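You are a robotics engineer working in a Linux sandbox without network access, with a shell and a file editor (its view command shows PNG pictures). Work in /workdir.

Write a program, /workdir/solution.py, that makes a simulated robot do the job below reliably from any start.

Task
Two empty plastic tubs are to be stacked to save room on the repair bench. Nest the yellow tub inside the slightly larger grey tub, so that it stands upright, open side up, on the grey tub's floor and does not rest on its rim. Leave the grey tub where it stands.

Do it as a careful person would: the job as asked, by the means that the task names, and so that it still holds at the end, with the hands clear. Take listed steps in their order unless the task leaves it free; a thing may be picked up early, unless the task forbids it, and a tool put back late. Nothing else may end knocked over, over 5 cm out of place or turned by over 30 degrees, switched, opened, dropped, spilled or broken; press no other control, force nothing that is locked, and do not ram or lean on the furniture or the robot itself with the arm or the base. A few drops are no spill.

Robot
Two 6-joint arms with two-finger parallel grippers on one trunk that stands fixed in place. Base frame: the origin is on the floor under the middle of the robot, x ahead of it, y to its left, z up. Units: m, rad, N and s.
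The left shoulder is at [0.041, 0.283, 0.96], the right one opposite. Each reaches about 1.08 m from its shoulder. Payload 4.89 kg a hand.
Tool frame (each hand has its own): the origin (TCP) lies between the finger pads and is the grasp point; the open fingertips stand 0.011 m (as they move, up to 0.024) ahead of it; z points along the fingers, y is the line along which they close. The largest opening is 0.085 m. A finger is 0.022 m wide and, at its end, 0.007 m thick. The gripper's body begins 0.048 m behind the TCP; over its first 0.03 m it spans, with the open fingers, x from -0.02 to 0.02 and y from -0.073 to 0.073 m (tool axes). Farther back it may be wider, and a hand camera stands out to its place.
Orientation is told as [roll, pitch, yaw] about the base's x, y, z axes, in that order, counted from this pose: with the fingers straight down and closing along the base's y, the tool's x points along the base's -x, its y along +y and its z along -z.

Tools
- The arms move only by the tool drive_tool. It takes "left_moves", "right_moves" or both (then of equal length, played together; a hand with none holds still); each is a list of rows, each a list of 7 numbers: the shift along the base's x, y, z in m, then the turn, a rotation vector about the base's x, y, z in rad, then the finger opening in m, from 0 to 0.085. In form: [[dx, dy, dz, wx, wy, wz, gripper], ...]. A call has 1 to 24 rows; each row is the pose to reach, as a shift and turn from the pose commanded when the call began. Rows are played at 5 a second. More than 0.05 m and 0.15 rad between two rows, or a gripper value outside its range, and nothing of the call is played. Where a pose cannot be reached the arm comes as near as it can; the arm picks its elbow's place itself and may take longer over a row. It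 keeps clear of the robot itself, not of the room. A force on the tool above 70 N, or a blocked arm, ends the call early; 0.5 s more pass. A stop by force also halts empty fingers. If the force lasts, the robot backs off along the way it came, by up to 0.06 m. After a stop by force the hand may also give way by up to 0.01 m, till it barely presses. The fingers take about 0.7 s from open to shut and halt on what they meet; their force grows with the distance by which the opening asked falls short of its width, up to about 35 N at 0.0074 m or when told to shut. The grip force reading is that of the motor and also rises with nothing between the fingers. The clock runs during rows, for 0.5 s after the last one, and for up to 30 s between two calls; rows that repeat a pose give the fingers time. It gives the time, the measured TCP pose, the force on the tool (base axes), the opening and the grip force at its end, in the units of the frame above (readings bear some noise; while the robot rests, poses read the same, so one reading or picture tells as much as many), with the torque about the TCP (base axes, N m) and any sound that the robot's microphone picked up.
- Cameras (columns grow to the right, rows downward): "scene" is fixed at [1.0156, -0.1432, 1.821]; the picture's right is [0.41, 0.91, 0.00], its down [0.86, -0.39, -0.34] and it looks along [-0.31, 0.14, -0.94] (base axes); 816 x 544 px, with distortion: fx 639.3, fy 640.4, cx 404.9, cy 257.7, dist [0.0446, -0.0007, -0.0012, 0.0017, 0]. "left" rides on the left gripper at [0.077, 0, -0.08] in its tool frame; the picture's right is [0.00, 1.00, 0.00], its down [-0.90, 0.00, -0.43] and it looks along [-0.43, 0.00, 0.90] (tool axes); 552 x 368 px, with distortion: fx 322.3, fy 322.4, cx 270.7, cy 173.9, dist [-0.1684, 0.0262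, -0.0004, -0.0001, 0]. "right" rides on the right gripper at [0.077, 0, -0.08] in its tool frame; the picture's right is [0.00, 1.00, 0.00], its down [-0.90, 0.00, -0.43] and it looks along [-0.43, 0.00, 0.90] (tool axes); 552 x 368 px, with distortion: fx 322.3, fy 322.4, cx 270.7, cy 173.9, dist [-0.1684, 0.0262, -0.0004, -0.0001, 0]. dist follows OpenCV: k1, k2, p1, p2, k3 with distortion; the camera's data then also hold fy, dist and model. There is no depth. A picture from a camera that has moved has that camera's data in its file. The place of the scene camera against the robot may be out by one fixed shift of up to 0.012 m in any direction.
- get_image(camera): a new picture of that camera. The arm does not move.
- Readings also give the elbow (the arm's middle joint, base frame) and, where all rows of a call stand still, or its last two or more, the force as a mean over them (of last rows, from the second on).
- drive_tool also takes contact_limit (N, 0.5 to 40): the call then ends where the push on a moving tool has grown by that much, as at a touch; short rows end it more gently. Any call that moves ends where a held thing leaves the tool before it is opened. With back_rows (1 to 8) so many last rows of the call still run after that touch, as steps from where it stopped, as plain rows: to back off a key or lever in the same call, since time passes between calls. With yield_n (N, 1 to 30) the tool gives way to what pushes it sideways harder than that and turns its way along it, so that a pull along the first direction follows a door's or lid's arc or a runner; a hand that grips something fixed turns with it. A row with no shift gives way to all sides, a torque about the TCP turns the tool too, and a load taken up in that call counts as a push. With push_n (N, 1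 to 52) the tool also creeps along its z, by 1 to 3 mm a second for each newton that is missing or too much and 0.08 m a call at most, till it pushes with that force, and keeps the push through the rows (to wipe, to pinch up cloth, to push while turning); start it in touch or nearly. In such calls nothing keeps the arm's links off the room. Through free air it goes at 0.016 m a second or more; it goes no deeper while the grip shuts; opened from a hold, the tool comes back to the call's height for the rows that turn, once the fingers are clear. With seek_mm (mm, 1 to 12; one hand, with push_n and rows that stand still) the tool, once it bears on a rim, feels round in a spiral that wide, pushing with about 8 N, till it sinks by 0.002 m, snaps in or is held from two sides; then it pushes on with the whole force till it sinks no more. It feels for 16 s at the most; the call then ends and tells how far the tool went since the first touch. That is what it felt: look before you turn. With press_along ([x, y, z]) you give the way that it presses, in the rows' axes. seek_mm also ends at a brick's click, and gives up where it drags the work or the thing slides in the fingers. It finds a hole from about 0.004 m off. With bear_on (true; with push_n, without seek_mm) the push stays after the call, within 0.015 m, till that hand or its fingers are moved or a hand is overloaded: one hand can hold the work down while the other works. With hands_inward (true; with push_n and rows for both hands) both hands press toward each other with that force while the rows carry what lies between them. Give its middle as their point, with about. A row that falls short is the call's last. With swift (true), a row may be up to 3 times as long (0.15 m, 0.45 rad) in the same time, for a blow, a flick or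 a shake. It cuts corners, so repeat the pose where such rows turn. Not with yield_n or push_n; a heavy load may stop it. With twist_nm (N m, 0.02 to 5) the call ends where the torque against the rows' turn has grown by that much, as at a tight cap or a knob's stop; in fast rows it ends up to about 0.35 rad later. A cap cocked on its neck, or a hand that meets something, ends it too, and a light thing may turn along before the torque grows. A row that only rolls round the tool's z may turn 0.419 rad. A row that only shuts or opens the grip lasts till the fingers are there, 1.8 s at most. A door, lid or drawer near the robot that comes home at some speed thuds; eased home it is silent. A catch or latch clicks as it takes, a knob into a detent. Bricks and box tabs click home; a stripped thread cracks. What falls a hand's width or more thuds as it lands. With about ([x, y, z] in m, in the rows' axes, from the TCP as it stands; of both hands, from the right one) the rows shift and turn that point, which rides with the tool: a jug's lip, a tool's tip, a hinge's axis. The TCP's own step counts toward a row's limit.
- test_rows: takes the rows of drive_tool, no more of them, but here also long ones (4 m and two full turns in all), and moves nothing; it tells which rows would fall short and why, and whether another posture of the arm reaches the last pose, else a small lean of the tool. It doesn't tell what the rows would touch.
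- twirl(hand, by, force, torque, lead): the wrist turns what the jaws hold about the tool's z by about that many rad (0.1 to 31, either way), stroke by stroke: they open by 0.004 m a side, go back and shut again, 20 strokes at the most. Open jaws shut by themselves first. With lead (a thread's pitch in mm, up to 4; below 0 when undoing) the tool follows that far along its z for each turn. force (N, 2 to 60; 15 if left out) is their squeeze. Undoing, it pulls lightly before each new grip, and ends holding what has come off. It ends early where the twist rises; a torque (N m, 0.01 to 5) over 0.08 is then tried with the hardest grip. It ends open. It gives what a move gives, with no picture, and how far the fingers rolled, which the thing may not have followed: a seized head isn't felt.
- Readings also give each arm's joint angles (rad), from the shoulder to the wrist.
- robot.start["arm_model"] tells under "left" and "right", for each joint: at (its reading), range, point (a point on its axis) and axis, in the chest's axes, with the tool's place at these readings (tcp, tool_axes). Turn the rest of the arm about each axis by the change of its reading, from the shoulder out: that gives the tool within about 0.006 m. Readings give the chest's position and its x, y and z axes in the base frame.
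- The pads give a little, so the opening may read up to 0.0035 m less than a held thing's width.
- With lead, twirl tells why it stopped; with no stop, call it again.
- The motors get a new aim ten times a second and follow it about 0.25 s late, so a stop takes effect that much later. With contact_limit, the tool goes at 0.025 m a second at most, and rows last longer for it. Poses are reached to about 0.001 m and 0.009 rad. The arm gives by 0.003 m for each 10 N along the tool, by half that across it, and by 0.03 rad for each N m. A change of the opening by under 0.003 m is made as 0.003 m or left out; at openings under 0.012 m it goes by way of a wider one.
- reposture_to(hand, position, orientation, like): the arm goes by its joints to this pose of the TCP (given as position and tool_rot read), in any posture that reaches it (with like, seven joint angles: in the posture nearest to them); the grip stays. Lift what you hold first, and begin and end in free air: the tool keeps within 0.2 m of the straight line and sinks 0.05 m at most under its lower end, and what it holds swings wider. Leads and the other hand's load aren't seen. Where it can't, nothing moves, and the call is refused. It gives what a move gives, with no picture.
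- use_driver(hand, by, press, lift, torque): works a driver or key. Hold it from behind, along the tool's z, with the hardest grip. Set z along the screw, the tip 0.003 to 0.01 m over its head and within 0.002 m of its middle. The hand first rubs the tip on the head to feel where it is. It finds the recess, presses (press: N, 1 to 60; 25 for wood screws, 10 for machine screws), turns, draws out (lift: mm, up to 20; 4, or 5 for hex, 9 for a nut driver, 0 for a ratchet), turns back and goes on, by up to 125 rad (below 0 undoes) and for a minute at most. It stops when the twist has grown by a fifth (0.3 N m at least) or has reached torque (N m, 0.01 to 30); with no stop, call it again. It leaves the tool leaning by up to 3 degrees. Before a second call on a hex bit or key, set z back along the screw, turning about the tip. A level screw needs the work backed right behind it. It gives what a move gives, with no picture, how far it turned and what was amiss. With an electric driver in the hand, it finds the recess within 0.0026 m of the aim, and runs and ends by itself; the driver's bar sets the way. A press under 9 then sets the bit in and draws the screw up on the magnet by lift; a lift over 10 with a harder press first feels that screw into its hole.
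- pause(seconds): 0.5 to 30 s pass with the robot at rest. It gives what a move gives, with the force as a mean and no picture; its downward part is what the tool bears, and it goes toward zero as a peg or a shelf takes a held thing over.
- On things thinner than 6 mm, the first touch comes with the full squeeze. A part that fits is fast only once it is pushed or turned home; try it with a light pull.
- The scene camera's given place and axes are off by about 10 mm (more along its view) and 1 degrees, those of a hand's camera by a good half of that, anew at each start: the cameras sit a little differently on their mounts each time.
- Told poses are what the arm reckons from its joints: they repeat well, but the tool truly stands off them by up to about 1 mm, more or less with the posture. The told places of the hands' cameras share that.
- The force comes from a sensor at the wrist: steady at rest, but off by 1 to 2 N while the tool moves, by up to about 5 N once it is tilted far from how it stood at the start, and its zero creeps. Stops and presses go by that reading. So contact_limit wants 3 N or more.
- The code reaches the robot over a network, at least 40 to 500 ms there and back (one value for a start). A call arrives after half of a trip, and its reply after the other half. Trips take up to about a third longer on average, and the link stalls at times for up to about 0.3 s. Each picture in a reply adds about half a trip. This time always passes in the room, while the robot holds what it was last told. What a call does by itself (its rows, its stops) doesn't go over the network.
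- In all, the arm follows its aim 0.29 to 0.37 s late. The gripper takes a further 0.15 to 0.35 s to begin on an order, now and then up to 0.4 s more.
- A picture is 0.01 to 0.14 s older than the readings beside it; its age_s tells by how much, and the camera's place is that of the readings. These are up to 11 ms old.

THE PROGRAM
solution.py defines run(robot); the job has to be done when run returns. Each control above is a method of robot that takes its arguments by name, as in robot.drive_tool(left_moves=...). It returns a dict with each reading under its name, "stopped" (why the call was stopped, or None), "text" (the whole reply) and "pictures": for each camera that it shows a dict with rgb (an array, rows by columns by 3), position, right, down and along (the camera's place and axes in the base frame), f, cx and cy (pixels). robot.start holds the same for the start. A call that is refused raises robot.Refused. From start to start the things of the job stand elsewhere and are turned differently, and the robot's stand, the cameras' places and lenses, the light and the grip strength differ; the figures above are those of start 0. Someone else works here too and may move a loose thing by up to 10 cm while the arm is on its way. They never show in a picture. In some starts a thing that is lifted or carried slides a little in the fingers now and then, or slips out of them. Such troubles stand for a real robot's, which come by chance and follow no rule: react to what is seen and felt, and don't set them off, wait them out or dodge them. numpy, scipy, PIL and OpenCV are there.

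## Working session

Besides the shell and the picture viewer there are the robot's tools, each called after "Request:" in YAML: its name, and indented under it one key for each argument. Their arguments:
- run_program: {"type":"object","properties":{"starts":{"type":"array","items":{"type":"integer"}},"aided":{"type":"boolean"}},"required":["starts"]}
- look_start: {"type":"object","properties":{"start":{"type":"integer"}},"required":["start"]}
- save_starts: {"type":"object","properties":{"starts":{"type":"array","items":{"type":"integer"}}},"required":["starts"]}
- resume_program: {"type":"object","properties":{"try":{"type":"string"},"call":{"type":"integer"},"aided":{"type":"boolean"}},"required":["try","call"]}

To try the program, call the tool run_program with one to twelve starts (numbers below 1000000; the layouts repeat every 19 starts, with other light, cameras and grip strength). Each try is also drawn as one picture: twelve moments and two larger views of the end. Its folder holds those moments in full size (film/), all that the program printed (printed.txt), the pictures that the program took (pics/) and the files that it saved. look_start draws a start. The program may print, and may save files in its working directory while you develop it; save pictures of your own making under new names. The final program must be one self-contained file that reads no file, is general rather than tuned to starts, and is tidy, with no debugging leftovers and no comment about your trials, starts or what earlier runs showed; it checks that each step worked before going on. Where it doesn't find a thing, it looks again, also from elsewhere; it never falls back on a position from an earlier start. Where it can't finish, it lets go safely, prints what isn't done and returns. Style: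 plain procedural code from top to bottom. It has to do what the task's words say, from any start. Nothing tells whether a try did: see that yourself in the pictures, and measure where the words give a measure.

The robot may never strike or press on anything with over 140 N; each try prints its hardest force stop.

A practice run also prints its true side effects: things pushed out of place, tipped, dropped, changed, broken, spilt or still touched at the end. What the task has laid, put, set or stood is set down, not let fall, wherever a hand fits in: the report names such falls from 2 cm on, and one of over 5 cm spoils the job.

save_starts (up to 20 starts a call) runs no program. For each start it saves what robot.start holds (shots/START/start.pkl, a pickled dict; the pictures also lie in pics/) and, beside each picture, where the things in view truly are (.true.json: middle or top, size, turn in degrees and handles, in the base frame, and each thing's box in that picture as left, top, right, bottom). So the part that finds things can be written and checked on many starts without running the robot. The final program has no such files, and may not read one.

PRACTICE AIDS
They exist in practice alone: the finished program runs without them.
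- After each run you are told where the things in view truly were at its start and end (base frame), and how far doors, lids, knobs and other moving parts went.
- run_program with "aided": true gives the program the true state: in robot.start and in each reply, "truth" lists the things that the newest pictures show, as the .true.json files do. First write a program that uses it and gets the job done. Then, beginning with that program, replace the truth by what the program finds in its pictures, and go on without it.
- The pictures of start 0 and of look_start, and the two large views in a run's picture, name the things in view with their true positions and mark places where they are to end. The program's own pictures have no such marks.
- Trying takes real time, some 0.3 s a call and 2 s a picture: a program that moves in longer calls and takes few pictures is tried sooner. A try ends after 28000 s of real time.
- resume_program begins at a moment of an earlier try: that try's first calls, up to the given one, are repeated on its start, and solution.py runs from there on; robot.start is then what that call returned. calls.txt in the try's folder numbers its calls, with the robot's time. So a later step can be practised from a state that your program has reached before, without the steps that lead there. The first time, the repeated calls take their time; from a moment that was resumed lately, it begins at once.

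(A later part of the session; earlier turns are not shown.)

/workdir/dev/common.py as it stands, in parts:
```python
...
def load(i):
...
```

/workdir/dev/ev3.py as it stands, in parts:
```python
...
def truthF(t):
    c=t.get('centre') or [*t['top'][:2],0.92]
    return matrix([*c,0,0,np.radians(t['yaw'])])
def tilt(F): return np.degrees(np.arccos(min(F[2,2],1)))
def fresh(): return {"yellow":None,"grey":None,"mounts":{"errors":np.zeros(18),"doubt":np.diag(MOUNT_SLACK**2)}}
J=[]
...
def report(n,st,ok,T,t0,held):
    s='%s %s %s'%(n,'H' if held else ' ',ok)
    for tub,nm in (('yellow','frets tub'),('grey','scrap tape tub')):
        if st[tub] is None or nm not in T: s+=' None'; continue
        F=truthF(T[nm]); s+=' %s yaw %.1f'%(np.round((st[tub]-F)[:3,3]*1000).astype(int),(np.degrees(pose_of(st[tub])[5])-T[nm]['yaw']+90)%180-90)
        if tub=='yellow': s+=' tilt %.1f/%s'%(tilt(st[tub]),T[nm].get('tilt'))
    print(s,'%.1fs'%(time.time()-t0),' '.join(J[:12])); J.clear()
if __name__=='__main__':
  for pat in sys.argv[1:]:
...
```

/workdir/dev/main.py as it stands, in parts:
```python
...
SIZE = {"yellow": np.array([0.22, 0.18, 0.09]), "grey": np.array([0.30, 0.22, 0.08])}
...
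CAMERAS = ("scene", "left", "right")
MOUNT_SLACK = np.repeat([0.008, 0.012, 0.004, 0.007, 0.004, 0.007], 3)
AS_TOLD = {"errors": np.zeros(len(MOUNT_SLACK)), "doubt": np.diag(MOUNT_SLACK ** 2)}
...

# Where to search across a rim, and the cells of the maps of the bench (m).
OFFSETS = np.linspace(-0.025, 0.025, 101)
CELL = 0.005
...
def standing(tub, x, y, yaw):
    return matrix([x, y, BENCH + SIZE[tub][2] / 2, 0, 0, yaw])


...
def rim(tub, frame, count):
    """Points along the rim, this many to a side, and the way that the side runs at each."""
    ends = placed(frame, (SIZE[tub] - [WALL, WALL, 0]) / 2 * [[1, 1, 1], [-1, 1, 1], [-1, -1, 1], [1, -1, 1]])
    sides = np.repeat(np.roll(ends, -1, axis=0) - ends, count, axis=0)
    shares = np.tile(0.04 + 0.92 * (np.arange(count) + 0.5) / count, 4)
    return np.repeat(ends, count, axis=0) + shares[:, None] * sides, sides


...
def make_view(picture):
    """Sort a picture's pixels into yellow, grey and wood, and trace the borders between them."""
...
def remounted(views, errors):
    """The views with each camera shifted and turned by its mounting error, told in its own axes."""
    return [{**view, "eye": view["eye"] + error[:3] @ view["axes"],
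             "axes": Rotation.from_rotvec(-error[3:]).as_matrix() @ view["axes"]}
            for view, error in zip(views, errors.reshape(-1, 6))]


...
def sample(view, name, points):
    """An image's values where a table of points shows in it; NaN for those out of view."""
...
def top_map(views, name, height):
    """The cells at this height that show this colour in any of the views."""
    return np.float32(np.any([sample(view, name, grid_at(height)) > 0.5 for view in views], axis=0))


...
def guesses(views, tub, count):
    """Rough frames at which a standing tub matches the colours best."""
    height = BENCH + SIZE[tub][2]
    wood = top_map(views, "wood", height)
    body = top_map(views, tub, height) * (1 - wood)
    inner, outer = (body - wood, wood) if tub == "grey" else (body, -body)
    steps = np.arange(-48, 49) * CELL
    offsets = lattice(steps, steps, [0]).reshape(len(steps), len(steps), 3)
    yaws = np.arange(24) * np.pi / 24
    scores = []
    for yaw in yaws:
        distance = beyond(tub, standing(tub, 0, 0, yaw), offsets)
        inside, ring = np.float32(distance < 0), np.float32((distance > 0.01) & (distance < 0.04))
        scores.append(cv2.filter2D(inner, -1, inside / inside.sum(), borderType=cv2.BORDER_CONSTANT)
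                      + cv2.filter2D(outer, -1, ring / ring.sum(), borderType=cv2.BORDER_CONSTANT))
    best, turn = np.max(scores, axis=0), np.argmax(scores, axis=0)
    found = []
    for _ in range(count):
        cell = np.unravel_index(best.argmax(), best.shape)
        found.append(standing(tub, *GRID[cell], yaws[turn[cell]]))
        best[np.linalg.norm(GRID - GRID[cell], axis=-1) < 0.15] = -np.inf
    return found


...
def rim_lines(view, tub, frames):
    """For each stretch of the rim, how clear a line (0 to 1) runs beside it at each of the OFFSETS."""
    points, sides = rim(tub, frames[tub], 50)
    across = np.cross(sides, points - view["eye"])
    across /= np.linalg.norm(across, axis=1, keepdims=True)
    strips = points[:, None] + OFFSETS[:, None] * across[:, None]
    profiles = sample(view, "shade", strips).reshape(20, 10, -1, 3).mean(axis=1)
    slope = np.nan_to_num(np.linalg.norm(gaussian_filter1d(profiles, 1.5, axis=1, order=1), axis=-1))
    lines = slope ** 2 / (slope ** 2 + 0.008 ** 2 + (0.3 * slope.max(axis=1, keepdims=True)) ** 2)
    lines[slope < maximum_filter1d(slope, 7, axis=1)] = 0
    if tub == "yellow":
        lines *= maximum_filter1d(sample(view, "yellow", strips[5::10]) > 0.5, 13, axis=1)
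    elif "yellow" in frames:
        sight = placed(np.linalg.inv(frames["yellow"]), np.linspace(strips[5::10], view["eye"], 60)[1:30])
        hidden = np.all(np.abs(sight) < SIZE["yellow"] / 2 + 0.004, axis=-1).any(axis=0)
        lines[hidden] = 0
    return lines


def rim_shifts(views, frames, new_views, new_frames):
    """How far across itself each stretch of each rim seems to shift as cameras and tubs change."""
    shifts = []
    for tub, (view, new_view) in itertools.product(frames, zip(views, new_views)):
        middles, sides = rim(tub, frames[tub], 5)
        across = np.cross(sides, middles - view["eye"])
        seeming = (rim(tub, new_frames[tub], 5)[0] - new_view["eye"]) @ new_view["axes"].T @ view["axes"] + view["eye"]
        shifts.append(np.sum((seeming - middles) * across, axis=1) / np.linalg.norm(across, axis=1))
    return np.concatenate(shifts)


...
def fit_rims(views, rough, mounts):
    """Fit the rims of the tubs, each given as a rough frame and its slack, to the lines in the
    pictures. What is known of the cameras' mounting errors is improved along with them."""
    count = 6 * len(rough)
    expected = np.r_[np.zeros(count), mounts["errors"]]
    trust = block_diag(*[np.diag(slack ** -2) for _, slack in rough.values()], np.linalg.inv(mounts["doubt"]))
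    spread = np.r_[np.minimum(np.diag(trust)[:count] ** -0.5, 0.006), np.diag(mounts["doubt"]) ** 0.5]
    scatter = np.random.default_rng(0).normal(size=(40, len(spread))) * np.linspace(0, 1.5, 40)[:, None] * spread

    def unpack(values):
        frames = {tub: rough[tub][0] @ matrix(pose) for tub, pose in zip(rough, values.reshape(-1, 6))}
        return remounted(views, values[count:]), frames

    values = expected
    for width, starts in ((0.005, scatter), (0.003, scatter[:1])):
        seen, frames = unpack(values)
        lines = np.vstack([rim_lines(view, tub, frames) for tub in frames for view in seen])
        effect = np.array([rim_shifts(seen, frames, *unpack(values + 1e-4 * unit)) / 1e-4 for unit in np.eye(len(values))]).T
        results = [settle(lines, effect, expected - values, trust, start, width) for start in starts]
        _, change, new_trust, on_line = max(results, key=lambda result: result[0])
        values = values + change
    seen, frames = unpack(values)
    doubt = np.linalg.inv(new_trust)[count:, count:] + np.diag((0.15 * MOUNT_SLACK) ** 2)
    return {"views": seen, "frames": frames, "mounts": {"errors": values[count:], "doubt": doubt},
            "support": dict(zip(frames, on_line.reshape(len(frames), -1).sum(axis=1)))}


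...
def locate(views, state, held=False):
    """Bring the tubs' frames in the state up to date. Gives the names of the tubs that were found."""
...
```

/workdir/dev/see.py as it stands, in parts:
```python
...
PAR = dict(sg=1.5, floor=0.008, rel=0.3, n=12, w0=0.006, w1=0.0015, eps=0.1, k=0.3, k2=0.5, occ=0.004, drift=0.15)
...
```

```bash
cd /workdir/runs; cut -c1-260 005_start7/printed.txt | head -14; echo; cut -c1-260 005_start11/printed.txt | head -10; ls 005_start7 005_start7/film; sed -n 1,50p 005_start7/calls.txt | cut -c1-220
```

```text
[0] LOC0  Y [0.704 0.351 0.921] t0.4 y-158.2 ERR [ 7  0 -4] -0.2 tt0 | G [ 0.82  -0.104  0.92 ] t0.0 y-0.0 ERR [ 0 25  0] -0.0 tt0 | 2.7s y40/0.00 g30/0.01
[6] LOC1  Y [0.7   0.355 0.925] t0.0 y-158.2 ERR [3 4 0] -0.2 tt0 | G [ 0.82  -0.128  0.92 ] t0.0 y-0.1 ERR [0 1 0] -0.1 tt0 | 1.0s y49/0.01 g59/0.00
   PLAN ('left', array([ 0.108,  0.   ,  0.032,  0.   ,  0.25 , -1.571])) 0.0s
[16] LOC2  Y [0.697 0.351 0.926] t0.0 y-158.5 ERR [0 0 1] -0.5 tt0 | G [ 0.818 -0.129  0.92 ] t0.0 y-0.0 ERR [-2  0  0] -0.0 tt0 | 2.8s y46/0.03 g20/0.00
   MOVE! {'left': ([0.596, 0.311, 1.062, -0.0, 0.25, 1.947], [0.5958, 0.3115, 1.0619], 0.0, [-1.2, 0.9, -0.8])} stopped in row 6 (left hand): the held thing left the tool; the comman
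Looking again: the tub slipped out of the fingers.
[38] LOC3  Y [0.689 0.349 0.926] t0.0 y-163.2 ERR [2 2 1] -0.2 tt0 | G [ 0.82  -0.129  0.921] t0.0 y-0.2 ERR [0 0 1] -0.2 ttNone | 2.8s y49/0.03 g59/0.00
   PLAN ('left', array([ 0.108,  0.   ,  0.032,  0.   ,  0.25 , -1.571])) 0.0s
[49] LOC4  Y [0.687 0.348 0.925] t0.0 y-163.3 ERR [0 1 0] -0.3 tt0 | G [ 0.819 -0.13   0.92 ] t0.0 y-0.1 ERR [-1 -1  0] -0.1 tt0 | 2.8s y48/0.03 g21/0.00
[60] LOC5 held  Y [0.688 0.347 1.031] t0.6 y-163.7 ERR [1 0 2] -0.7 tt1 | G [ 0.819 -0.13   0.92 ] t0.0 y-0.2 ERR [-1 -1  0] -0.2 tt0 | 0.9s y36/0.02 g21/0.00
   MOVE! {'left': ([0.71, -0.129, 1.061, 0.001, 0.246, 1.575], [0.6388, 0.1212, 1.0609], 0.0, [-1.3, 0.4, -0.1]), 'right': ([0.668, -0.423, 1.28, 0.0, -0.468, 1.096], [0.648, -0.1718, 1.2801], 0.0851, [1.0, 0.4, -1.0])} stopped in row 9 (left hand): the held t
Looking again: the tub slipped out of the fingers.
[76] LOC6  Y [0.725 0.2   0.925] t0.0 y-164.1 ERR [0 1 0] -0.1 tt0 | G [ 0.821 -0.129  0.921] t0.0 y-0.1 ERR [1 0 1] -0.1 ttNone | 2.4s y53/0.02 g59/0.00
   PLAN ('right', array([0.108, 0.   , 0.032, 0.   , 0.   , 1.571])) 0.0s

[0] LOC0  Y [0.751 0.247 0.926] t0.0 y-7.7 ERR [ 1 -1  1] 0.3 tt0 | G [ 0.822 -0.265  0.92 ] t0.0 y-0.1 ERR [2 2 0] -0.1 tt0 | 1.2s y32/0.01 g32/0.00
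[4] LOC1  Y [0.748 0.252 0.923] t0.0 y-8.4 ERR [-2  4 -2] -0.4 tt0 | G [ 0.819 -0.264  0.92 ] t0.0 y0.1 ERR [-1  3  0] 0.1 ttNone | 1.1s y48/0.01 g60/0.00
   PLAN ('right', array([-0.108,  0.   ,  0.032,  0.   ,  0.44 , -1.571])) 0.0s
[13] LOC2  Y [0.753 0.248 0.923] t0.0 y-8.1 ERR [ 3  0 -2] -0.1 tt0 | G [ 0.822 -0.267  0.921] t0.0 y0.2 ERR [2 0 1] 0.2 ttNone | 1.2s y40/0.01 g31/0.00
   MOVE! {'right': ([0.645, 0.263, 1.062, -0.0, 0.44, -1.712], [0.6452, 0.263, 1.0592], 0.0, [-0.6, -1.0, -0.9])} stopped in row 6 (right hand): the held thing left the tool; the comma
Looking again: the tub slipped out of the fingers.
[32] LOC3  Y [0.754 0.25  0.924] t0.0 y-5.7 ERR [ 1  1 -1] 0.3 tt0 | G [ 0.822 -0.267  0.92 ] t0.0 y0.0 ERR [2 0 0] 0.0 ttNone | 0.9s y47/0.00 g60/0.00
   PLAN ('right', array([-0.108,  0.   ,  0.032,  0.   ,  0.44 , -1.571])) 0.0s
[40] LOC4  Y [0.755 0.248 0.923] t0.0 y-5.7 ERR [ 2 -1 -2] 0.3 tt0 | G [ 0.822 -0.268  0.92 ] t0.0 y0.1 ERR [ 2 -1  0] 0.1 ttNone | 1.0s y42/0.01 g29/0.00
   MOVE! {'right': ([0.647, 0.259, 1.062, -0.0, 0.44, -1.67], [0.647, 0.2594, 1.0617], 0.0, [0.3, -0.8, -0.9])} stopped in row 6 (right hand): the held thing left the tool; the comma
005_start7:
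calls.txt
film
film.png
log.pkl
pics
printed.txt
solution.py

005_start7/film:
00_0s.png
01_14s.png
02_28s.png
03_47s.png
04_61s.png
05_76s.png
06_97s.png
07_110s.png
08_127s.png
09_135s.png
10_151s.png
11_170s.png
1 6.0 s drive_tool
2 6.2 s get_image
3 6.5 s get_image
4 6.8 s get_image
5 13.7 s drive_tool
6 15.7 s drive_tool
7 15.9 s get_image
8 16.2 s get_image
9 16.5 s get_image
10 20.5 s drive_tool
11 23.4 s drive_tool
12 25.0 s drive_tool
13 27.0 s drive_tool
14 28.4 s drive_tool
15 30.0 s drive_tool
16 35.7 s drive_tool
17 37.8 s drive_tool
18 38.0 s get_image
19 38.3 s get_image
20 38.6 s get_image
21 47.2 s drive_tool
22 49.3 s drive_tool
23 49.5 s get_image
24 49.9 s get_image
25 50.2 s get_image
26 54.1 s drive_tool
27 57.0 s drive_tool
28 58.5 s drive_tool
29 60.5 s drive_tool
30 60.7 s get_image
31 61.1 s get_image
32 61.4 s get_image
33 64.9 s drive_tool
34 66.5 s drive_tool
35 68.0 s drive_tool
36 73.6 s drive_tool
37 75.7 s drive_tool
38 75.9 s get_image
39 76.2 s get_image
40 76.5 s get_image
41 84.6 s drive_tool
42 84.8 s get_image
43 85.1 s get_image
44 85.4 s get_image
45 87.5 s drive_tool
46 90.4 s drive_tool
47 91.8 s drive_tool
48 93.6 s drive_tool
49 95.3 s drive_tool
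50 96.7 s drive_tool
```

View /workdir/runs/005_start7/film.png

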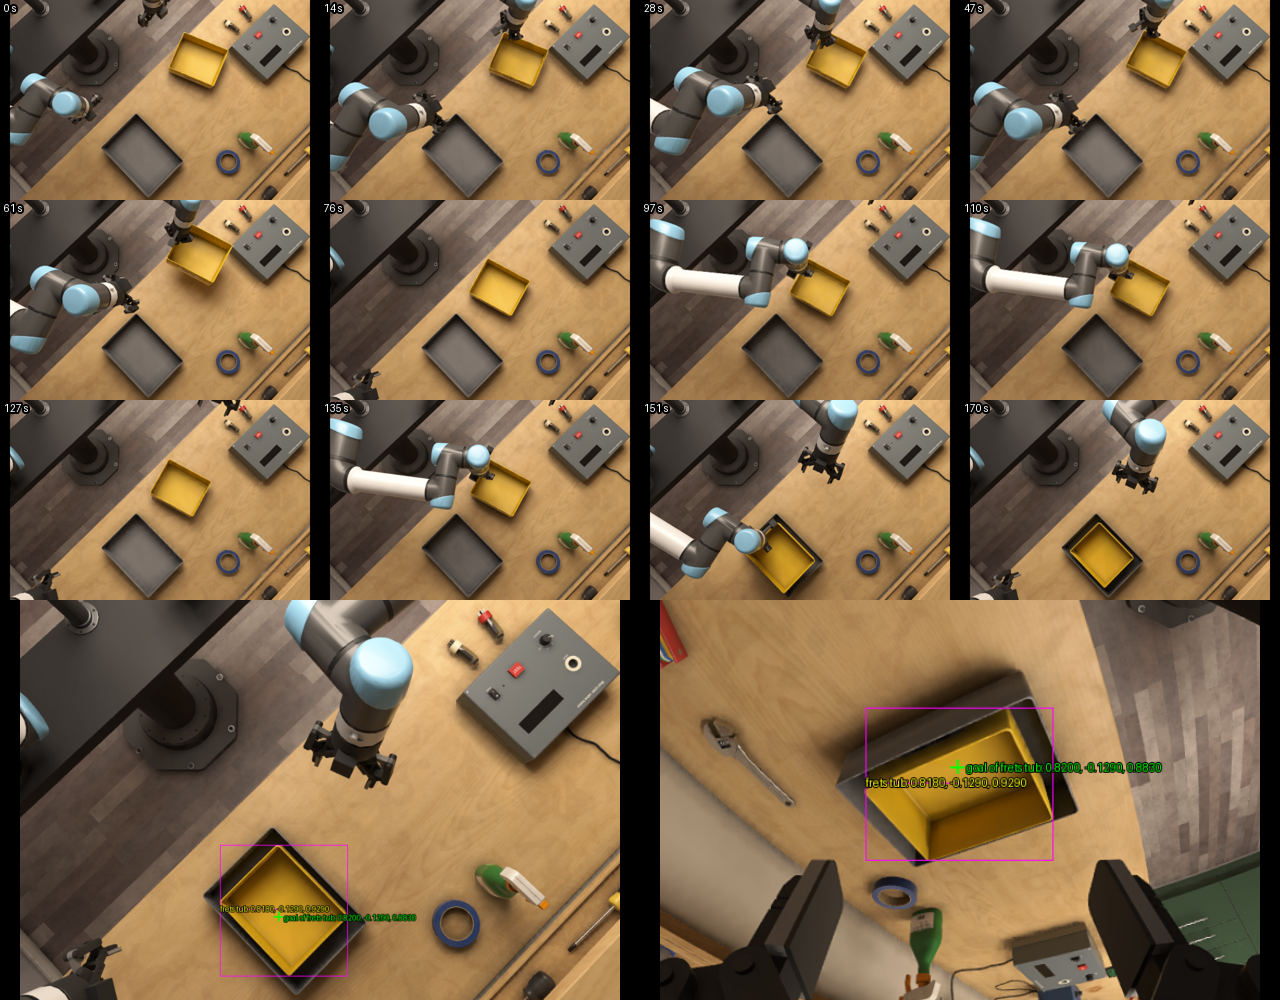

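```bash
cd /workdir/dev; python show.py 005_start9:1 005_start7:0 005_start2:1 | cut -c1-250
```

```text
005_start9:1   {'grey', 'yellow'} [ 5 -5 -8] yaw 0.4 tilt 13.2/0 [0 0 0] yaw -0.4 2.5s y46/0.110 y34/0.226 y46/0.113 y47/0.126 y24/0.349 y22/0.214 y37/0.031 y37/0.026 y42/0.027 y16/0.262 y19/0.169 y47/0.120
005_start7:0   {'grey', 'yellow'} [ 7  0 -4] yaw -0.2 tilt 0.4/0 [ 0 25  0] yaw -0.0 2.4s y33/0.095 y19/0.207 y31/0.028 y16/0.158 y16/0.217 y40/0.003 y40/0.008 y32/0.028 y18/0.209 y38/0.006 y40/0.008 y17/0.157
005_start2:1   {'grey', 'yellow'} [10 -9  1] yaw 0.2 tilt 0.0/0 [11 -8  1] yaw -0.3 0.9s y49/0.010 y24/0.212 y50/0.008 g57/0.010 g57/0.010 g57/0.010 g57/0.010
```

View /tmp/s.png

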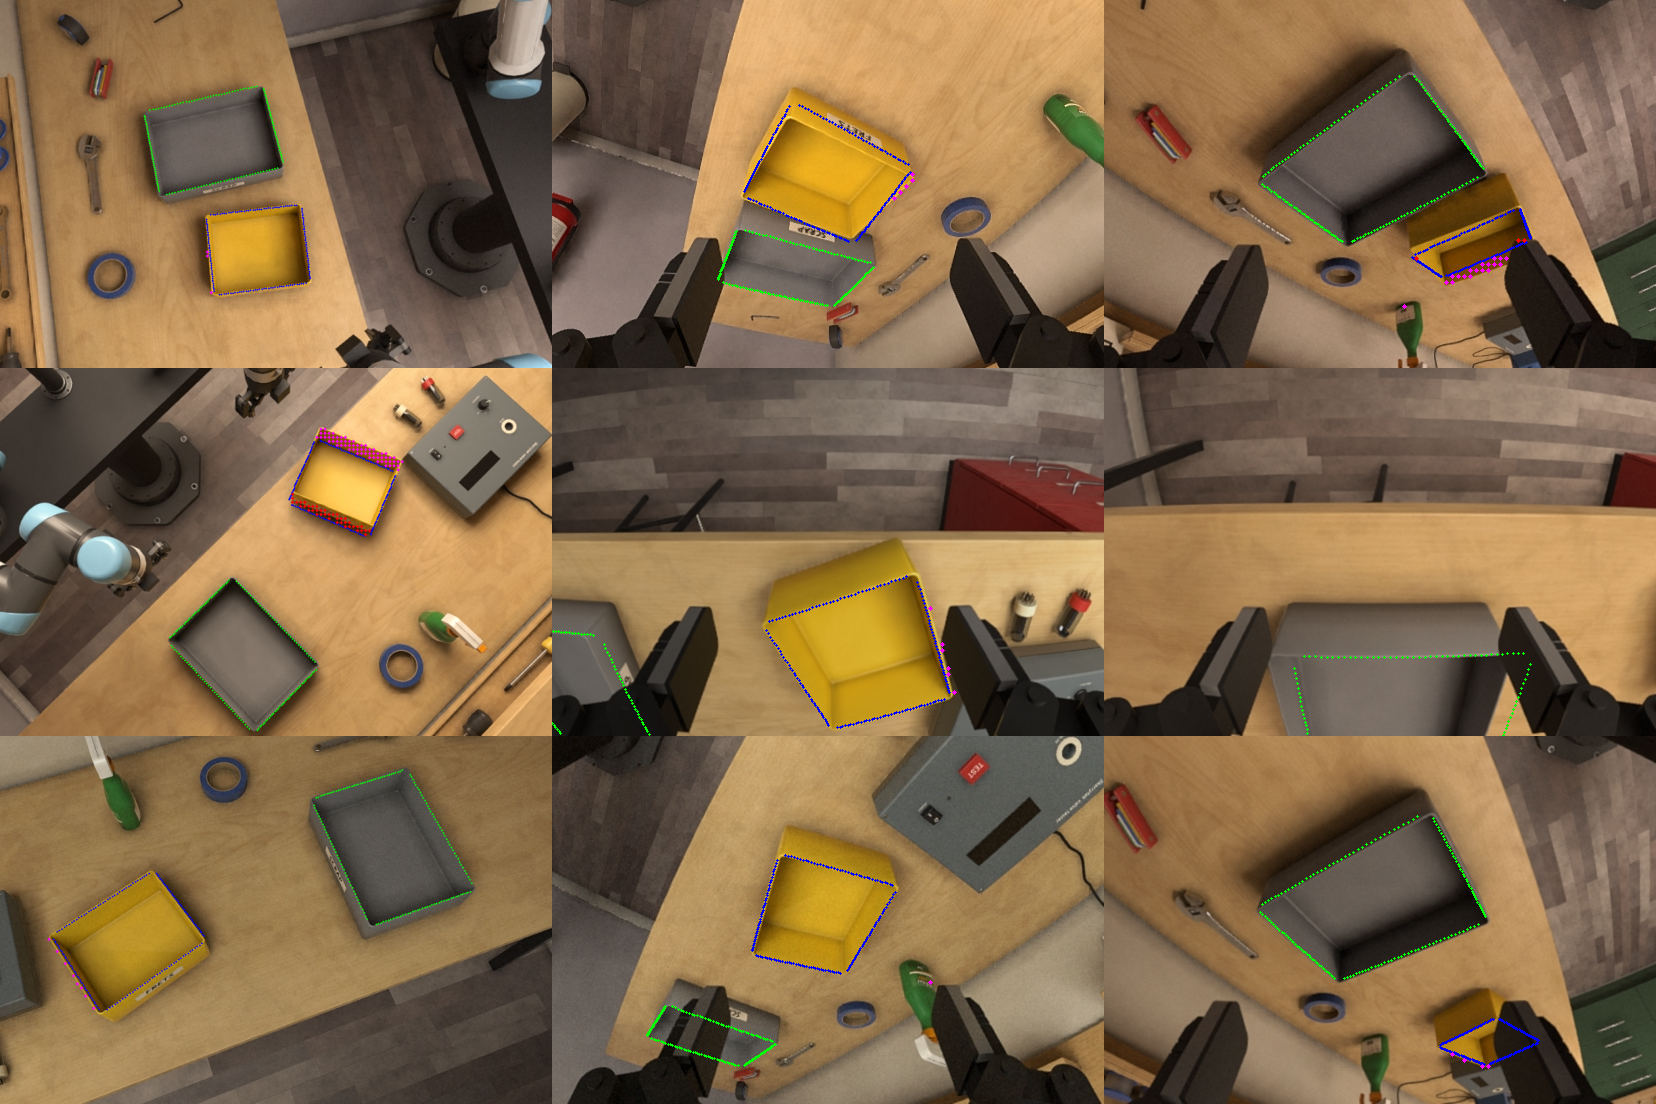

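```bash
cd /workdir/dev; cat > ev4.py <<'EOF'
# first-look robustness under added camera errors
import pickle,glob,sys,time
from ev3 import *
D=[]
for f in sorted(glob.glob('/workdir/runs/005*/log.pkl')+glob.glob('/workdir/runs/004_start[5]/log.pkl')+glob.glob('/workdir/runs/004_start10/log.pkl')):
    LL=pickle.load(open(f,'rb'))
    for k in (1,len(LL)-1):
        L=LL[k]; V=[make_view(L['pics'][c]) for c in CAMERAS]
        D.append((f.split('/')[-2]+':%d'%k,L,V,LL[-1].get('mounts',AS_TOLD)['errors']))
def ev(reps=3,scale=1.2):
    rng=np.random.default_rng(0); bad=0; n=0; t0=time.time(); E=[]
    for name,L,V,e in D:
        for r in range(reps):
            V2=remounted(remounted(V,e),rng.normal(size=18)*MOUNT_SLACK*scale) if r else V
            st=fresh(); J.clear(); t1=time.time(); ok=locate(V2,st); n+=1
            good=len(ok)==2
            if good:
                ey=(st['yellow']-truthF(L['T']['frets tub']))[:3,3]; eg=(st['grey']-truthF(L['T']['scrap tape tub']))[:3,3]
                good=np.abs(ey-eg)[:2].max()<0.007 and np.abs(ey).max()<0.02 and tilt(st['yellow'])<3
                V3=remounted(V2,st['mounts']['errors']); fit=main.fit_rims(V3,{t:(st[t],np.full(6,1e-4)) for t in SIZE},{'errors':np.zeros(18),'doubt':np.eye(18)*1e-8})
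                sup=sum(fit['support'].values()); 
                if r==0: ref=sup
                good=good and sup>ref-12; E.append(sup)
            if not good: bad+=1; report(name+'/%d'%r,st,ok,L['T'],t1,False)
    print('bad',bad,'of',n,'support',np.mean(E),'%.0fs'%(time.time()-t0))
if __name__=='__main__': ev()
EOF
OMP_NUM_THREADS=1 python ev4.py | cut -c1-200
```

```text
004_start10:22/0   {'yellow'} [ 1 -4 -1] yaw -0.0 tilt 0.0/0 None 2.7s y56/0.033 y28/0.198 y35/0.056 y35/0.092 y29/0.245 y31/0.106 y35/0.089 y38/0.097 y19/0.232 y31/0.066 y39/0.047 y36/0.051
004_start10:22/1   set() None None 2.3s y47/0.124 y38/0.202 y32/0.161 y18/0.110 y32/0.169 y30/0.185 y32/0.163 y27/0.111 y33/0.168 y24/0.167 y31/0.120 y26/0.099
004_start10:22/2   {'yellow'} [-4 -3  9] yaw 2.0 tilt 10.9/0 None 2.6s y37/0.103 y40/0.209 y48/0.025 y47/0.025 y29/0.296 y27/0.154 y48/0.025 y34/0.069 y16/0.420 y23/0.193 y25/0.114 y29/0.160
004_start5:1/2   {'grey', 'yellow'} [ 5 -4 -1] yaw -1.1 tilt 0.0/0 [ 4 -7  0] yaw -0.5 1.2s y60/0.002 y28/0.239 g52/0.012 g25/0.001 g25/0.001 g54/0.012 g24/0.000 g23/0.000
004_start5:5/0   {'grey', 'yellow'} [ 0 -1 -1] yaw 0.2 tilt 0.0/0 [-340  -47    0] yaw -90.0 2.9s y58/0.034 y40/0.232 y33/0.077 y44/0.076 y23/0.276 y33/0.193 y43/0.076 y45/0.076 y22/0.288 y37/0.090 y3
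004_start5:5/1   set() None None 2.5s y33/0.176 y28/0.199 y40/0.112 y26/0.221 y18/0.200 y23/0.172 y17/0.156 y24/0.214 y21/0.240 y25/0.193 y30/0.214 y23/0.232
004_start5:5/2   {'grey'} None [-335  -64    0] yaw 89.6 2.4s y37/0.170 y30/0.200 y27/0.237 y31/0.192 y16/0.186 y29/0.167 y43/0.119 y24/0.192 y20/0.270 y22/0.208 y24/0.189 y27/0.193
005_start0:9/0   {'grey', 'yellow'} [ 0 -2  0] yaw -0.7 tilt 0.0/0 [-381 -137    0] yaw 89.7 2.9s y59/0.037 y23/0.211 y46/0.054 y37/0.118 y24/0.232 y29/0.187 y47/0.055 y36/0.117 y15/0.305 y36/0.115 y1
005_start0:9/1   {'grey', 'yellow'} [ -6 -10  -1] yaw -0.0 tilt 0.0/0 [-396  260    1] yaw -90.0 2.7s y60/0.038 y36/0.212 y41/0.153 y42/0.152 y31/0.189 y29/0.164 y42/0.150 y41/0.151 y20/0.444 y38/0.07
005_start0:9/2   {'grey', 'yellow'} [-4 -2  0] yaw 0.2 tilt 0.0/0 [-397 -117    0] yaw 88.6 3.0s y50/0.060 y35/0.212 y49/0.039 y46/0.092 y22/0.299 y29/0.218 y45/0.091 y46/0.093 y19/0.319 y23/0.269 y30
005_start1:1/1   {'grey', 'yellow'} [-39  17   9] yaw 1.1 tilt 4.1/0 [-2  7  0] yaw -0.1 2.8s y35/0.162 y28/0.246 y21/0.120 y47/0.197 y23/0.213 y23/0.135 y38/0.047 y24/0.163 y18/0.387 y22/0.209 y26/0.
005_start1:1/2   {'grey'} None [  7 -49   3] yaw 0.5 2.3s y38/0.186 y35/0.218 y31/0.106 y18/0.184 y29/0.228 y20/0.247 y24/0.151 y24/0.214 y26/0.207 y29/0.140 y31/0.106 y21/0.175
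005_start1:6/0   {'grey', 'yellow'} [-5  0  4] yaw -0.5 tilt 0.0/0 [-341  273   -1] yaw 78.6 2.9s y60/0.063 y27/0.192 y38/0.105 y36/0.090 y38/0.182 y34/0.189 y36/0.085 y37/0.078 y23/0.242 y32/0.109 y4
005_start1:6/1   {'grey', 'yellow'} [-9 -4 21] yaw -0.4 tilt 0.5/0 [-341  179   -1] yaw -89.8 2.9s y49/0.074 y49/0.241 y49/0.093 y60/0.060 y24/0.248 y37/0.118 y34/0.115 y35/0.167 y22/0.267 y42/0.125 y
005_start1:6/2   {'grey', 'yellow'} [-2 -2 -1] yaw -0.1 tilt 0.0/0 [-341  124    0] yaw 89.5 3.0s y60/0.052 y26/0.213 y51/0.102 y51/0.096 y22/0.306 y30/0.174 y29/0.125 y29/0.122 y25/0.269 y24/0.246 y4
005_start11:1/1   {'grey', 'yellow'} [-12   5   4] yaw -1.3 tilt 1.2/0 [-17   2   1] yaw -0.4 2.6s y41/0.027 y28/0.212 y36/0.024 y27/0.121 y17/0.291 y44/0.012 y28/0.077 y15/0.281 y22/0.172 y29/0.170 y
005_start11:13/2   {'grey', 'yellow'} [-2  5 -2] yaw 0.4 tilt 0.0/0 [  7 815   1] yaw 0.3 1.2s y60/0.008 y34/0.157 g16/0.000 g10/0.003 g8/0.051 g10/0.000 g10/0.003 g12/0.079
005_start13:1/1   {'grey', 'yellow'} [ -1 -25 -31] yaw -0.2 tilt 2.5/0 [  1 -43  -1] yaw -0.2 2.7s y31/0.198 y48/0.216 y33/0.169 y23/0.264 y40/0.068 y37/0.102 y22/0.301 y29/0.275 y45/0.145 y37/0.096 y
005_start13:9/0   {'grey', 'yellow'} [-4 -5 -2] yaw -0.5 tilt 0.0/0 [-371  306    1] yaw -90.0 2.8s y56/0.052 y42/0.194 y37/0.060 y37/0.066 y23/0.210 y34/0.075 y39/0.059 y38/0.057 y34/0.223 y32/0.090 
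005_start13:9/1   {'grey', 'yellow'} [-6 -2  1] yaw 1.3 tilt 0.0/0 [-348  -57   -1] yaw 89.9 2.8s y52/0.055 y40/0.191 y40/0.061 y24/0.155 y27/0.257 y44/0.055 y31/0.181 y27/0.186 y20/0.238 y35/0.061 y3
005_start18:5/0   {'grey', 'yellow'} [ 2 -1 -1] yaw -0.1 tilt 0.0/0 [161 823   0] yaw -89.9 2.9s y60/0.026 y28/0.166 y60/0.024 y42/0.078 y23/0.161 y43/0.079 y43/0.051 y41/0.055 y19/0.440 y41/0.068 y42
005_start18:5/1   {'grey', 'yellow'} [-8 -4 16] yaw -0.1 tilt 0.5/0 [-251  184    0] yaw 89.6 2.8s y33/0.060 y40/0.207 y40/0.040 y40/0.033 y26/0.271 y28/0.176 y40/0.034 y41/0.034 y24/0.329 y32/0.099 y
005_start18:5/2   {'grey', 'yellow'} [ 4 -5 -3] yaw 0.0 tilt 0.0/0 [-222    5    1] yaw -82.8 2.8s y58/0.043 y44/0.174 y41/0.076 y40/0.078 y28/0.241 y33/0.133 y41/0.079 y38/0.064 y23/0.433 y31/0.067 y
005_start3:9/0   {'grey', 'yellow'} [ 3  0 -2] yaw -0.2 tilt 0.0/0 [-350    1    2] yaw 89.8 2.5s y60/0.045 y44/0.189 y38/0.045 y40/0.046 y39/0.214 y24/0.170 y40/0.044 y42/0.046 y39/0.225 y35/0.179 y3
005_start3:9/1   {'grey', 'yellow'} [ 10 -10   1] yaw -0.4 tilt 0.0/0 [-340   17    1] yaw 89.4 2.6s y54/0.056 y44/0.185 y44/0.035 y42/0.037 y33/0.263 y29/0.182 y45/0.036 y44/0.036 y35/0.242 y32/0.172
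005_start3:9/2   {'grey', 'yellow'} [ 4 -4 -1] yaw -0.2 tilt 0.0/0 [-346   -2    1] yaw -89.1 2.5s y60/0.036 y26/0.181 y36/0.059 y35/0.058 y33/0.246 y29/0.161 y36/0.061 y39/0.059 y32/0.247 y47/0.033 y
005_start4:1/2   {'grey', 'yellow'} [ 0  2 -2] yaw 0.3 tilt 0.0/0 [-1 -1 -1] yaw -0.0 2.4s y60/0.021 y26/0.240 y60/0.016 y31/0.200 y27/0.196 y25/0.218 y58/0.012 y22/0.277 y26/0.200 y59/0.011 y37/0.044
005_start4:9/0   {'grey', 'yellow'} [ 5 -4  0] yaw 0.5 tilt 0.0/0 [-378  -91    0] yaw -88.6 2.5s y56/0.047 y38/0.207 y34/0.129 y30/0.154 y24/0.232 y31/0.125 y29/0.163 y34/0.173 y16/0.294 y40/0.053 y3
005_start4:9/1   {'grey', 'yellow'} [ 0 14 -2] yaw 0.9 tilt 0.0/0 [-388 -100   -1] yaw 89.4 2.5s y56/0.050 y38/0.246 y54/0.049 y35/0.044 y14/0.267 y38/0.051 y40/0.047 y34/0.044 y18/0.210 y40/0.064 y39
005_start4:9/2   {'grey', 'yellow'} [ 0 -7 -4] yaw 0.6 tilt 0.0/0 [-381  -92    0] yaw -89.2 2.5s y55/0.048 y35/0.217 y33/0.137 y28/0.228 y21/0.334 y19/0.086 y32/0.109 y33/0.229 y28/0.232 y29/0.094 y3
005_start6:5/0   {'yellow'} [ 0  1 -2] yaw 0.5 tilt 0.0/0 None 2.5s y60/0.036 y29/0.181 y40/0.097 y49/0.038 y25/0.212 y36/0.083 y39/0.063 y39/0.096 y20/0.319 y32/0.105 y47/0.040 y44/0.055
005_start6:5/1   {'yellow'} [ 8 -1 -3] yaw -0.4 tilt 0.0/0 None 2.5s y60/0.037 y28/0.169 y43/0.071 y40/0.094 y26/0.264 y30/0.185 y39/0.095 y41/0.095 y24/0.260 y23/0.185 y43/0.070 y40/0.091
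005_start6:5/2   {'grey', 'yellow'} [-6  5 -3] yaw -1.1 tilt 0.0/0 [182 827   0] yaw 88.7 2.7s y55/0.066 y25/0.220 y41/0.094 y41/0.098 y36/0.209 y29/0.197 y48/0.051 y35/0.148 y22/0.268 y24/0.233 y42/0
005_start7:1/2   {'grey', 'yellow'} [ 5 -3 -1] yaw 0.4 tilt 0.0/0 [ 7 -5  0] yaw 0.2 1.2s y51/0.006 y26/0.195 g60/0.003 g37/0.044 g11/0.009 g60/0.004 g38/0.045 g13/0.008
005_start7:14/0   {'grey', 'yellow'} [-1  5 -1] yaw 0.1 tilt 0.0/0 [-344 -156    0] yaw -89.7 2.9s y60/0.043 y32/0.258 y35/0.125 y35/0.095 y27/0.303 y21/0.185 y35/0.114 y36/0.098 y27/0.308 y40/0.055 y
005_start7:14/1   {'grey', 'yellow'} [-6 -3  1] yaw -0.4 tilt 0.0/0 [-360 -258    0] yaw -83.7 3.0s y59/0.041 y45/0.225 y39/0.059 y39/0.060 y21/0.274 y29/0.181 y38/0.060 y39/0.060 y22/0.282 y28/0.090 
005_start7:14/2   {'grey', 'yellow'} [ 1 11  2] yaw 0.0 tilt 0.0/0 [-335 -222    1] yaw -80.8 2.9s y60/0.048 y40/0.262 y57/0.033 y37/0.055 y31/0.282 y27/0.173 y36/0.095 y36/0.095 y33/0.282 y23/0.085 y
005_start8:1/1   {'grey', 'yellow'} [2 4 3] yaw -0.2 tilt 0.0/0 [2 3 1] yaw -0.1 1.1s y56/0.004 y16/0.182 g58/0.011 g10/0.145 g14/0.081 g59/0.010 g8/0.882 g11/0.016
005_start8:5/0   {'grey', 'yellow'} [ 2  2 -3] yaw 0.2 tilt 0.0/0 [-345  247    0] yaw -89.4 1.1s y60/0.013 y23/0.205 g8/0.011 g20/0.001 g9/0.192 g16/0.017 g22/0.008 g20/0.789
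005_start8:5/1   {'grey', 'yellow'} [ 3 -2 -2] yaw 0.0 tilt 0.0/0 [-348  231    0] yaw 89.2 1.1s y60/0.015 y34/0.281 g8/0.012 g17/0.000 g9/0.231 g9/0.019 g22/0.008 g9/0.276
005_start8:5/2   {'grey', 'yellow'} [-6 -6 -3] yaw 0.5 tilt 0.0/0 [-349  294    0] yaw 89.4 1.1s y58/0.020 y31/0.227 g8/0.019 g25/0.012 g21/0.008 g6/0.000 g24/0.014 g24/0.011
005_start9:1/0   {'grey', 'yellow'} [ 4 -5 -9] yaw 0.7 tilt 12.8/0 [0 0 0] yaw -0.3 2.8s y46/0.110 y34/0.226 y47/0.126 y24/0.349 y22/0.214 y37/0.031 y37/0.026 y42/0.027 y16/0.262 y19/0.169 y47/0.120 y
005_start9:7/0   {'grey', 'yellow'} [ 0  2 -3] yaw 0.0 tilt 0.0/0 [-355  325    0] yaw -89.6 1.1s y60/0.010 y41/0.197 g9/0.021 g25/0.002 g11/0.011 g8/0.755 g23/0.006 g11/0.000
005_start9:7/1   {'grey', 'yellow'} [ -2 -12   4] yaw -0.4 tilt 0.0/0 [-350  -61    0] yaw 89.3 1.2s y60/0.011 y26/0.187 g18/0.001 g31/0.000 g10/0.069 g14/0.006 g30/0.000 g7/0.626
005_start9:7/2   {'grey', 'yellow'} [ 3  5 14] yaw 0.2 tilt 2.3/0 [-344  -37    1] yaw 89.6 2.5s y47/0.071 y44/0.183 y42/0.012 y41/0.021 y36/0.207 y25/0.167 y40/0.017 y40/0.018 y36/0.206 y28/0.160 y39
bad 45 of 84 support 83.22368421052632 153s
```

```bash
cd /workdir/dev; cp main.py main_v2.py; python - <<'EOF'
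s=open('main.py').read()
def rep(a,b):
    global s
    assert s.count(a)==1,(a,s.count(a)); s=s.replace(a,b)
rep('''    body = top_map(views, tub, height) * (1 - wood)
''','''    body = np.maximum(top_map(views, tub, height), top_map(views, "yellow", height)) * (1 - wood)
''')
rep('''    if tub == "yellow":
        lines *= maximum_filter1d(sample(view, "yellow", strips[5::10]) > 0.5, 13, axis=1)
    elif "yellow" in frames:
''','''    colour = maximum_filter1d(sample(view, tub, strips[5::10]) > 0.5, 5, axis=1)
    far = (across @ frames[tub][:3, 2] > 0)[5::10, None]
    lines *= np.where(far & np.roll(colour, -PAR["out"], axis=1) & np.roll(colour, -PAR["out"] - 6, axis=1), PAR["soft"][tub], 1)
    if tub == "yellow":
        lines *= maximum_filter1d(colour, 9, axis=1)
    elif "yellow" in frames:
''')
rep("# Where to search across","PAR = dict(out=8, soft=dict(yellow=0.3, grey=0.6), n=40, w=0.005, sc=1.5)\n# Where to search across")
rep("size=(40, len(spread))) * np.linspace(0, 1.5, 40)","size=(PAR['n'], len(spread))) * np.linspace(0, PAR['sc'], PAR['n'])")
rep("((0.005, scatter)","((PAR['w'], scatter)")
rep("np.linspace(-0.025, 0.025, 101)","np.linspace(-0.04, 0.04, 161)")
open('main.py','w').write(s)
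EOF
python - <<'EOF'
import sys; sys.path.insert(0,'/workdir/dev')
from main import *
F=standing('yellow',0.8,0,0); p,s=rim('yellow',F,1); eye=np.array([0.3,0,1.4])
a=np.cross(s,p-eye); a/=np.linalg.norm(a,axis=1)[:,None]; print(np.round(p,2),np.round(a,2))
EOF
```

```text
[[ 0.8   0.09  0.97]
 [ 0.69  0.    0.97]
 [ 0.8  -0.09  0.97]
 [ 0.91  0.    0.97]] [[-0.   -0.98 -0.2 ]
 [ 0.74  0.    0.67]
 [ 0.    0.98 -0.2 ]
 [-0.58  0.   -0.82]]
```

```bash
cd /workdir/dev; sed -i 's/np.cross(sides, points - view\["eye"\])/np.cross(points - view["eye"], sides)/; s/np.cross(sides, middles - view\["eye"\])/np.cross(middles - view["eye"], sides)/' main.py; grep -n "np.cross" main.py; OMP_NUM_THREADS=1 python ev4.py | cut -c1-200
```

```text
253:    across = np.cross(points - view["eye"], sides)
277:        across = np.cross(middles - view["eye"], sides)
004_start10:1/1   {'grey', 'yellow'} [ 6 -7  0] yaw -0.1 tilt 0.0/0 [ 7 -9  3] yaw -0.3 1.3s y60/0.002 y32/0.226 g8/0.109 g53/0.002 g10/0.092 g10/0.019 g48/0.000 g14/0.088
004_start10:1/2   {'grey', 'yellow'} [ 3 -2  0] yaw -0.2 tilt 0.0/0 [ 3 -3  2] yaw -0.4 1.3s y60/0.002 y34/0.226 g54/0.002 g9/0.019 g13/0.087 g54/0.002 g6/0.058 g9/0.089
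004_start10:22/1   {'grey', 'yellow'} [ 3 11 12] yaw 1.3 tilt 8.2/0 [7 4 1] yaw -0.6 2.7s y43/0.137 y34/0.231 y30/0.056 y27/0.066 y30/0.227 y21/0.181 y25/0.078 y23/0.084 y28/0.225 y25/0.214 y36/0.107 
004_start5:1/2   {'grey', 'yellow'} [ 5 -4 -1] yaw -1.1 tilt 0.0/0 [ 4 -7  0] yaw -0.5 1.2s y59/0.002 y27/0.243 g53/0.012 g18/0.001 g21/0.000 g53/0.012 g18/0.000 g22/0.000
004_start5:5/1   {'grey'} None [ -2 -23   0] yaw 0.5 2.3s y26/0.170 y31/0.204 y42/0.118 y24/0.215 y18/0.260 y24/0.203 y9/0.174 y15/0.198 y22/0.381 y20/0.194 y28/0.180 y15/0.183
004_start5:5/2   {'grey'} None [ 14 -33   0] yaw 0.1 2.3s y17/0.163 y29/0.232 y31/0.173 y22/0.221 y25/0.261 y23/0.229 y41/0.117 y18/0.204 y19/0.325 y23/0.210 y26/0.210 y29/0.197
005_start0:9/2   {'grey', 'yellow'} [-2 -4  0] yaw -0.8 tilt 0.0/0 [-2 -4  1] yaw -0.6 2.6s y60/0.045 y35/0.201 y60/0.036 y43/0.069 y22/0.302 y28/0.262 y43/0.065 y44/0.059 y19/0.271 y19/0.258 y18/0.19
005_start1:1/2   {'grey'} None [  7 -50   3] yaw 0.8 2.2s y37/0.180 y22/0.230 y27/0.157 y20/0.226 y24/0.214 y22/0.291 y15/0.201 y19/0.257 y24/0.212 y24/0.115 y28/0.165 y25/0.104
005_start1:6/2   {'grey', 'yellow'} [-1 -3 -1] yaw -0.4 tilt 0.0/0 [-1 -2  0] yaw -0.1 2.8s y56/0.050 y16/0.211 y60/0.050 y60/0.049 y14/0.363 y19/0.190 y30/0.183 y29/0.113 y17/0.381 y21/0.224 y34/0.06
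005_start11:1/1   {'grey', 'yellow'} [-9  4  2] yaw -0.6 tilt 0.0/0 [-15   2   1] yaw -0.3 2.6s y40/0.027 y19/0.244 y41/0.027 y19/0.119 y13/0.219 y37/0.019 y21/0.090 y14/0.281 y22/0.169 y19/0.181 y40/
005_start13:1/1   {'grey', 'yellow'} [  5 -15 -10] yaw -1.2 tilt 3.9/0 [  1 -18  -1] yaw -0.5 2.6s y28/0.240 y44/0.144 y30/0.267 y24/0.308 y35/0.062 y37/0.119 y16/0.302 y27/0.365 y43/0.235 y34/0.094 y
005_start13:9/1   {'grey', 'yellow'} [-4  0  0] yaw -0.1 tilt 0.0/0 [-5 -2  1] yaw -0.3 2.7s y51/0.058 y35/0.198 y39/0.061 y21/0.166 y26/0.255 y44/0.056 y22/0.163 y18/0.127 y25/0.240 y32/0.062 y30/0.0
005_start18:5/1   {'grey', 'yellow'} [-5 -6  3] yaw -0.5 tilt 1.3/0 [-6 -4  3] yaw -0.4 2.7s y47/0.062 y35/0.208 y40/0.036 y38/0.053 y26/0.270 y21/0.194 y37/0.032 y40/0.055 y13/0.511 y26/0.097 y36/0.1
005_start18:5/2   {'grey', 'yellow'} [ 6 -5 -2] yaw -0.4 tilt 0.0/0 [ 5 -5 -1] yaw 0.1 2.8s y60/0.051 y39/0.174 y47/0.032 y46/0.031 y27/0.257 y37/0.124 y40/0.082 y40/0.081 y27/0.247 y37/0.133 y46/0.03
005_start4:1/2   {'grey', 'yellow'} [ 0  2 -2] yaw 0.2 tilt 0.0/0 [-1 -1 -1] yaw -0.0 1.2s y57/0.020 y27/0.209 g29/0.080 g52/0.012 g9/0.174 g23/0.134 g51/0.012 g10/0.900
005_start6:5/1   {'grey', 'yellow'} [ 9 -3 -1] yaw -0.6 tilt 0.0/0 [ 9 -3 -1] yaw -0.5 2.7s y58/0.034 y16/0.178 y39/0.109 y36/0.095 y26/0.244 y22/0.195 y36/0.094 y36/0.094 y18/0.361 y18/0.177 y39/0.11
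005_start7:14/2   {'grey', 'yellow'} [0 8 2] yaw -0.3 tilt 0.0/0 [0 8 1] yaw -0.1 2.6s y60/0.047 y36/0.224 y56/0.033 y34/0.059 y27/0.268 y20/0.177 y36/0.094 y36/0.095 y28/0.266 y30/0.047 y37/0.123 y36
005_start8:1/1   {'grey', 'yellow'} [2 4 3] yaw -0.2 tilt 0.0/0 [2 3 1] yaw -0.1 1.2s y56/0.004 y17/0.187 g58/0.011 g10/0.159 g10/0.081 g58/0.011 g8/0.871 g10/0.033
bad 18 of 84 support 93.87654320987654 151s
```

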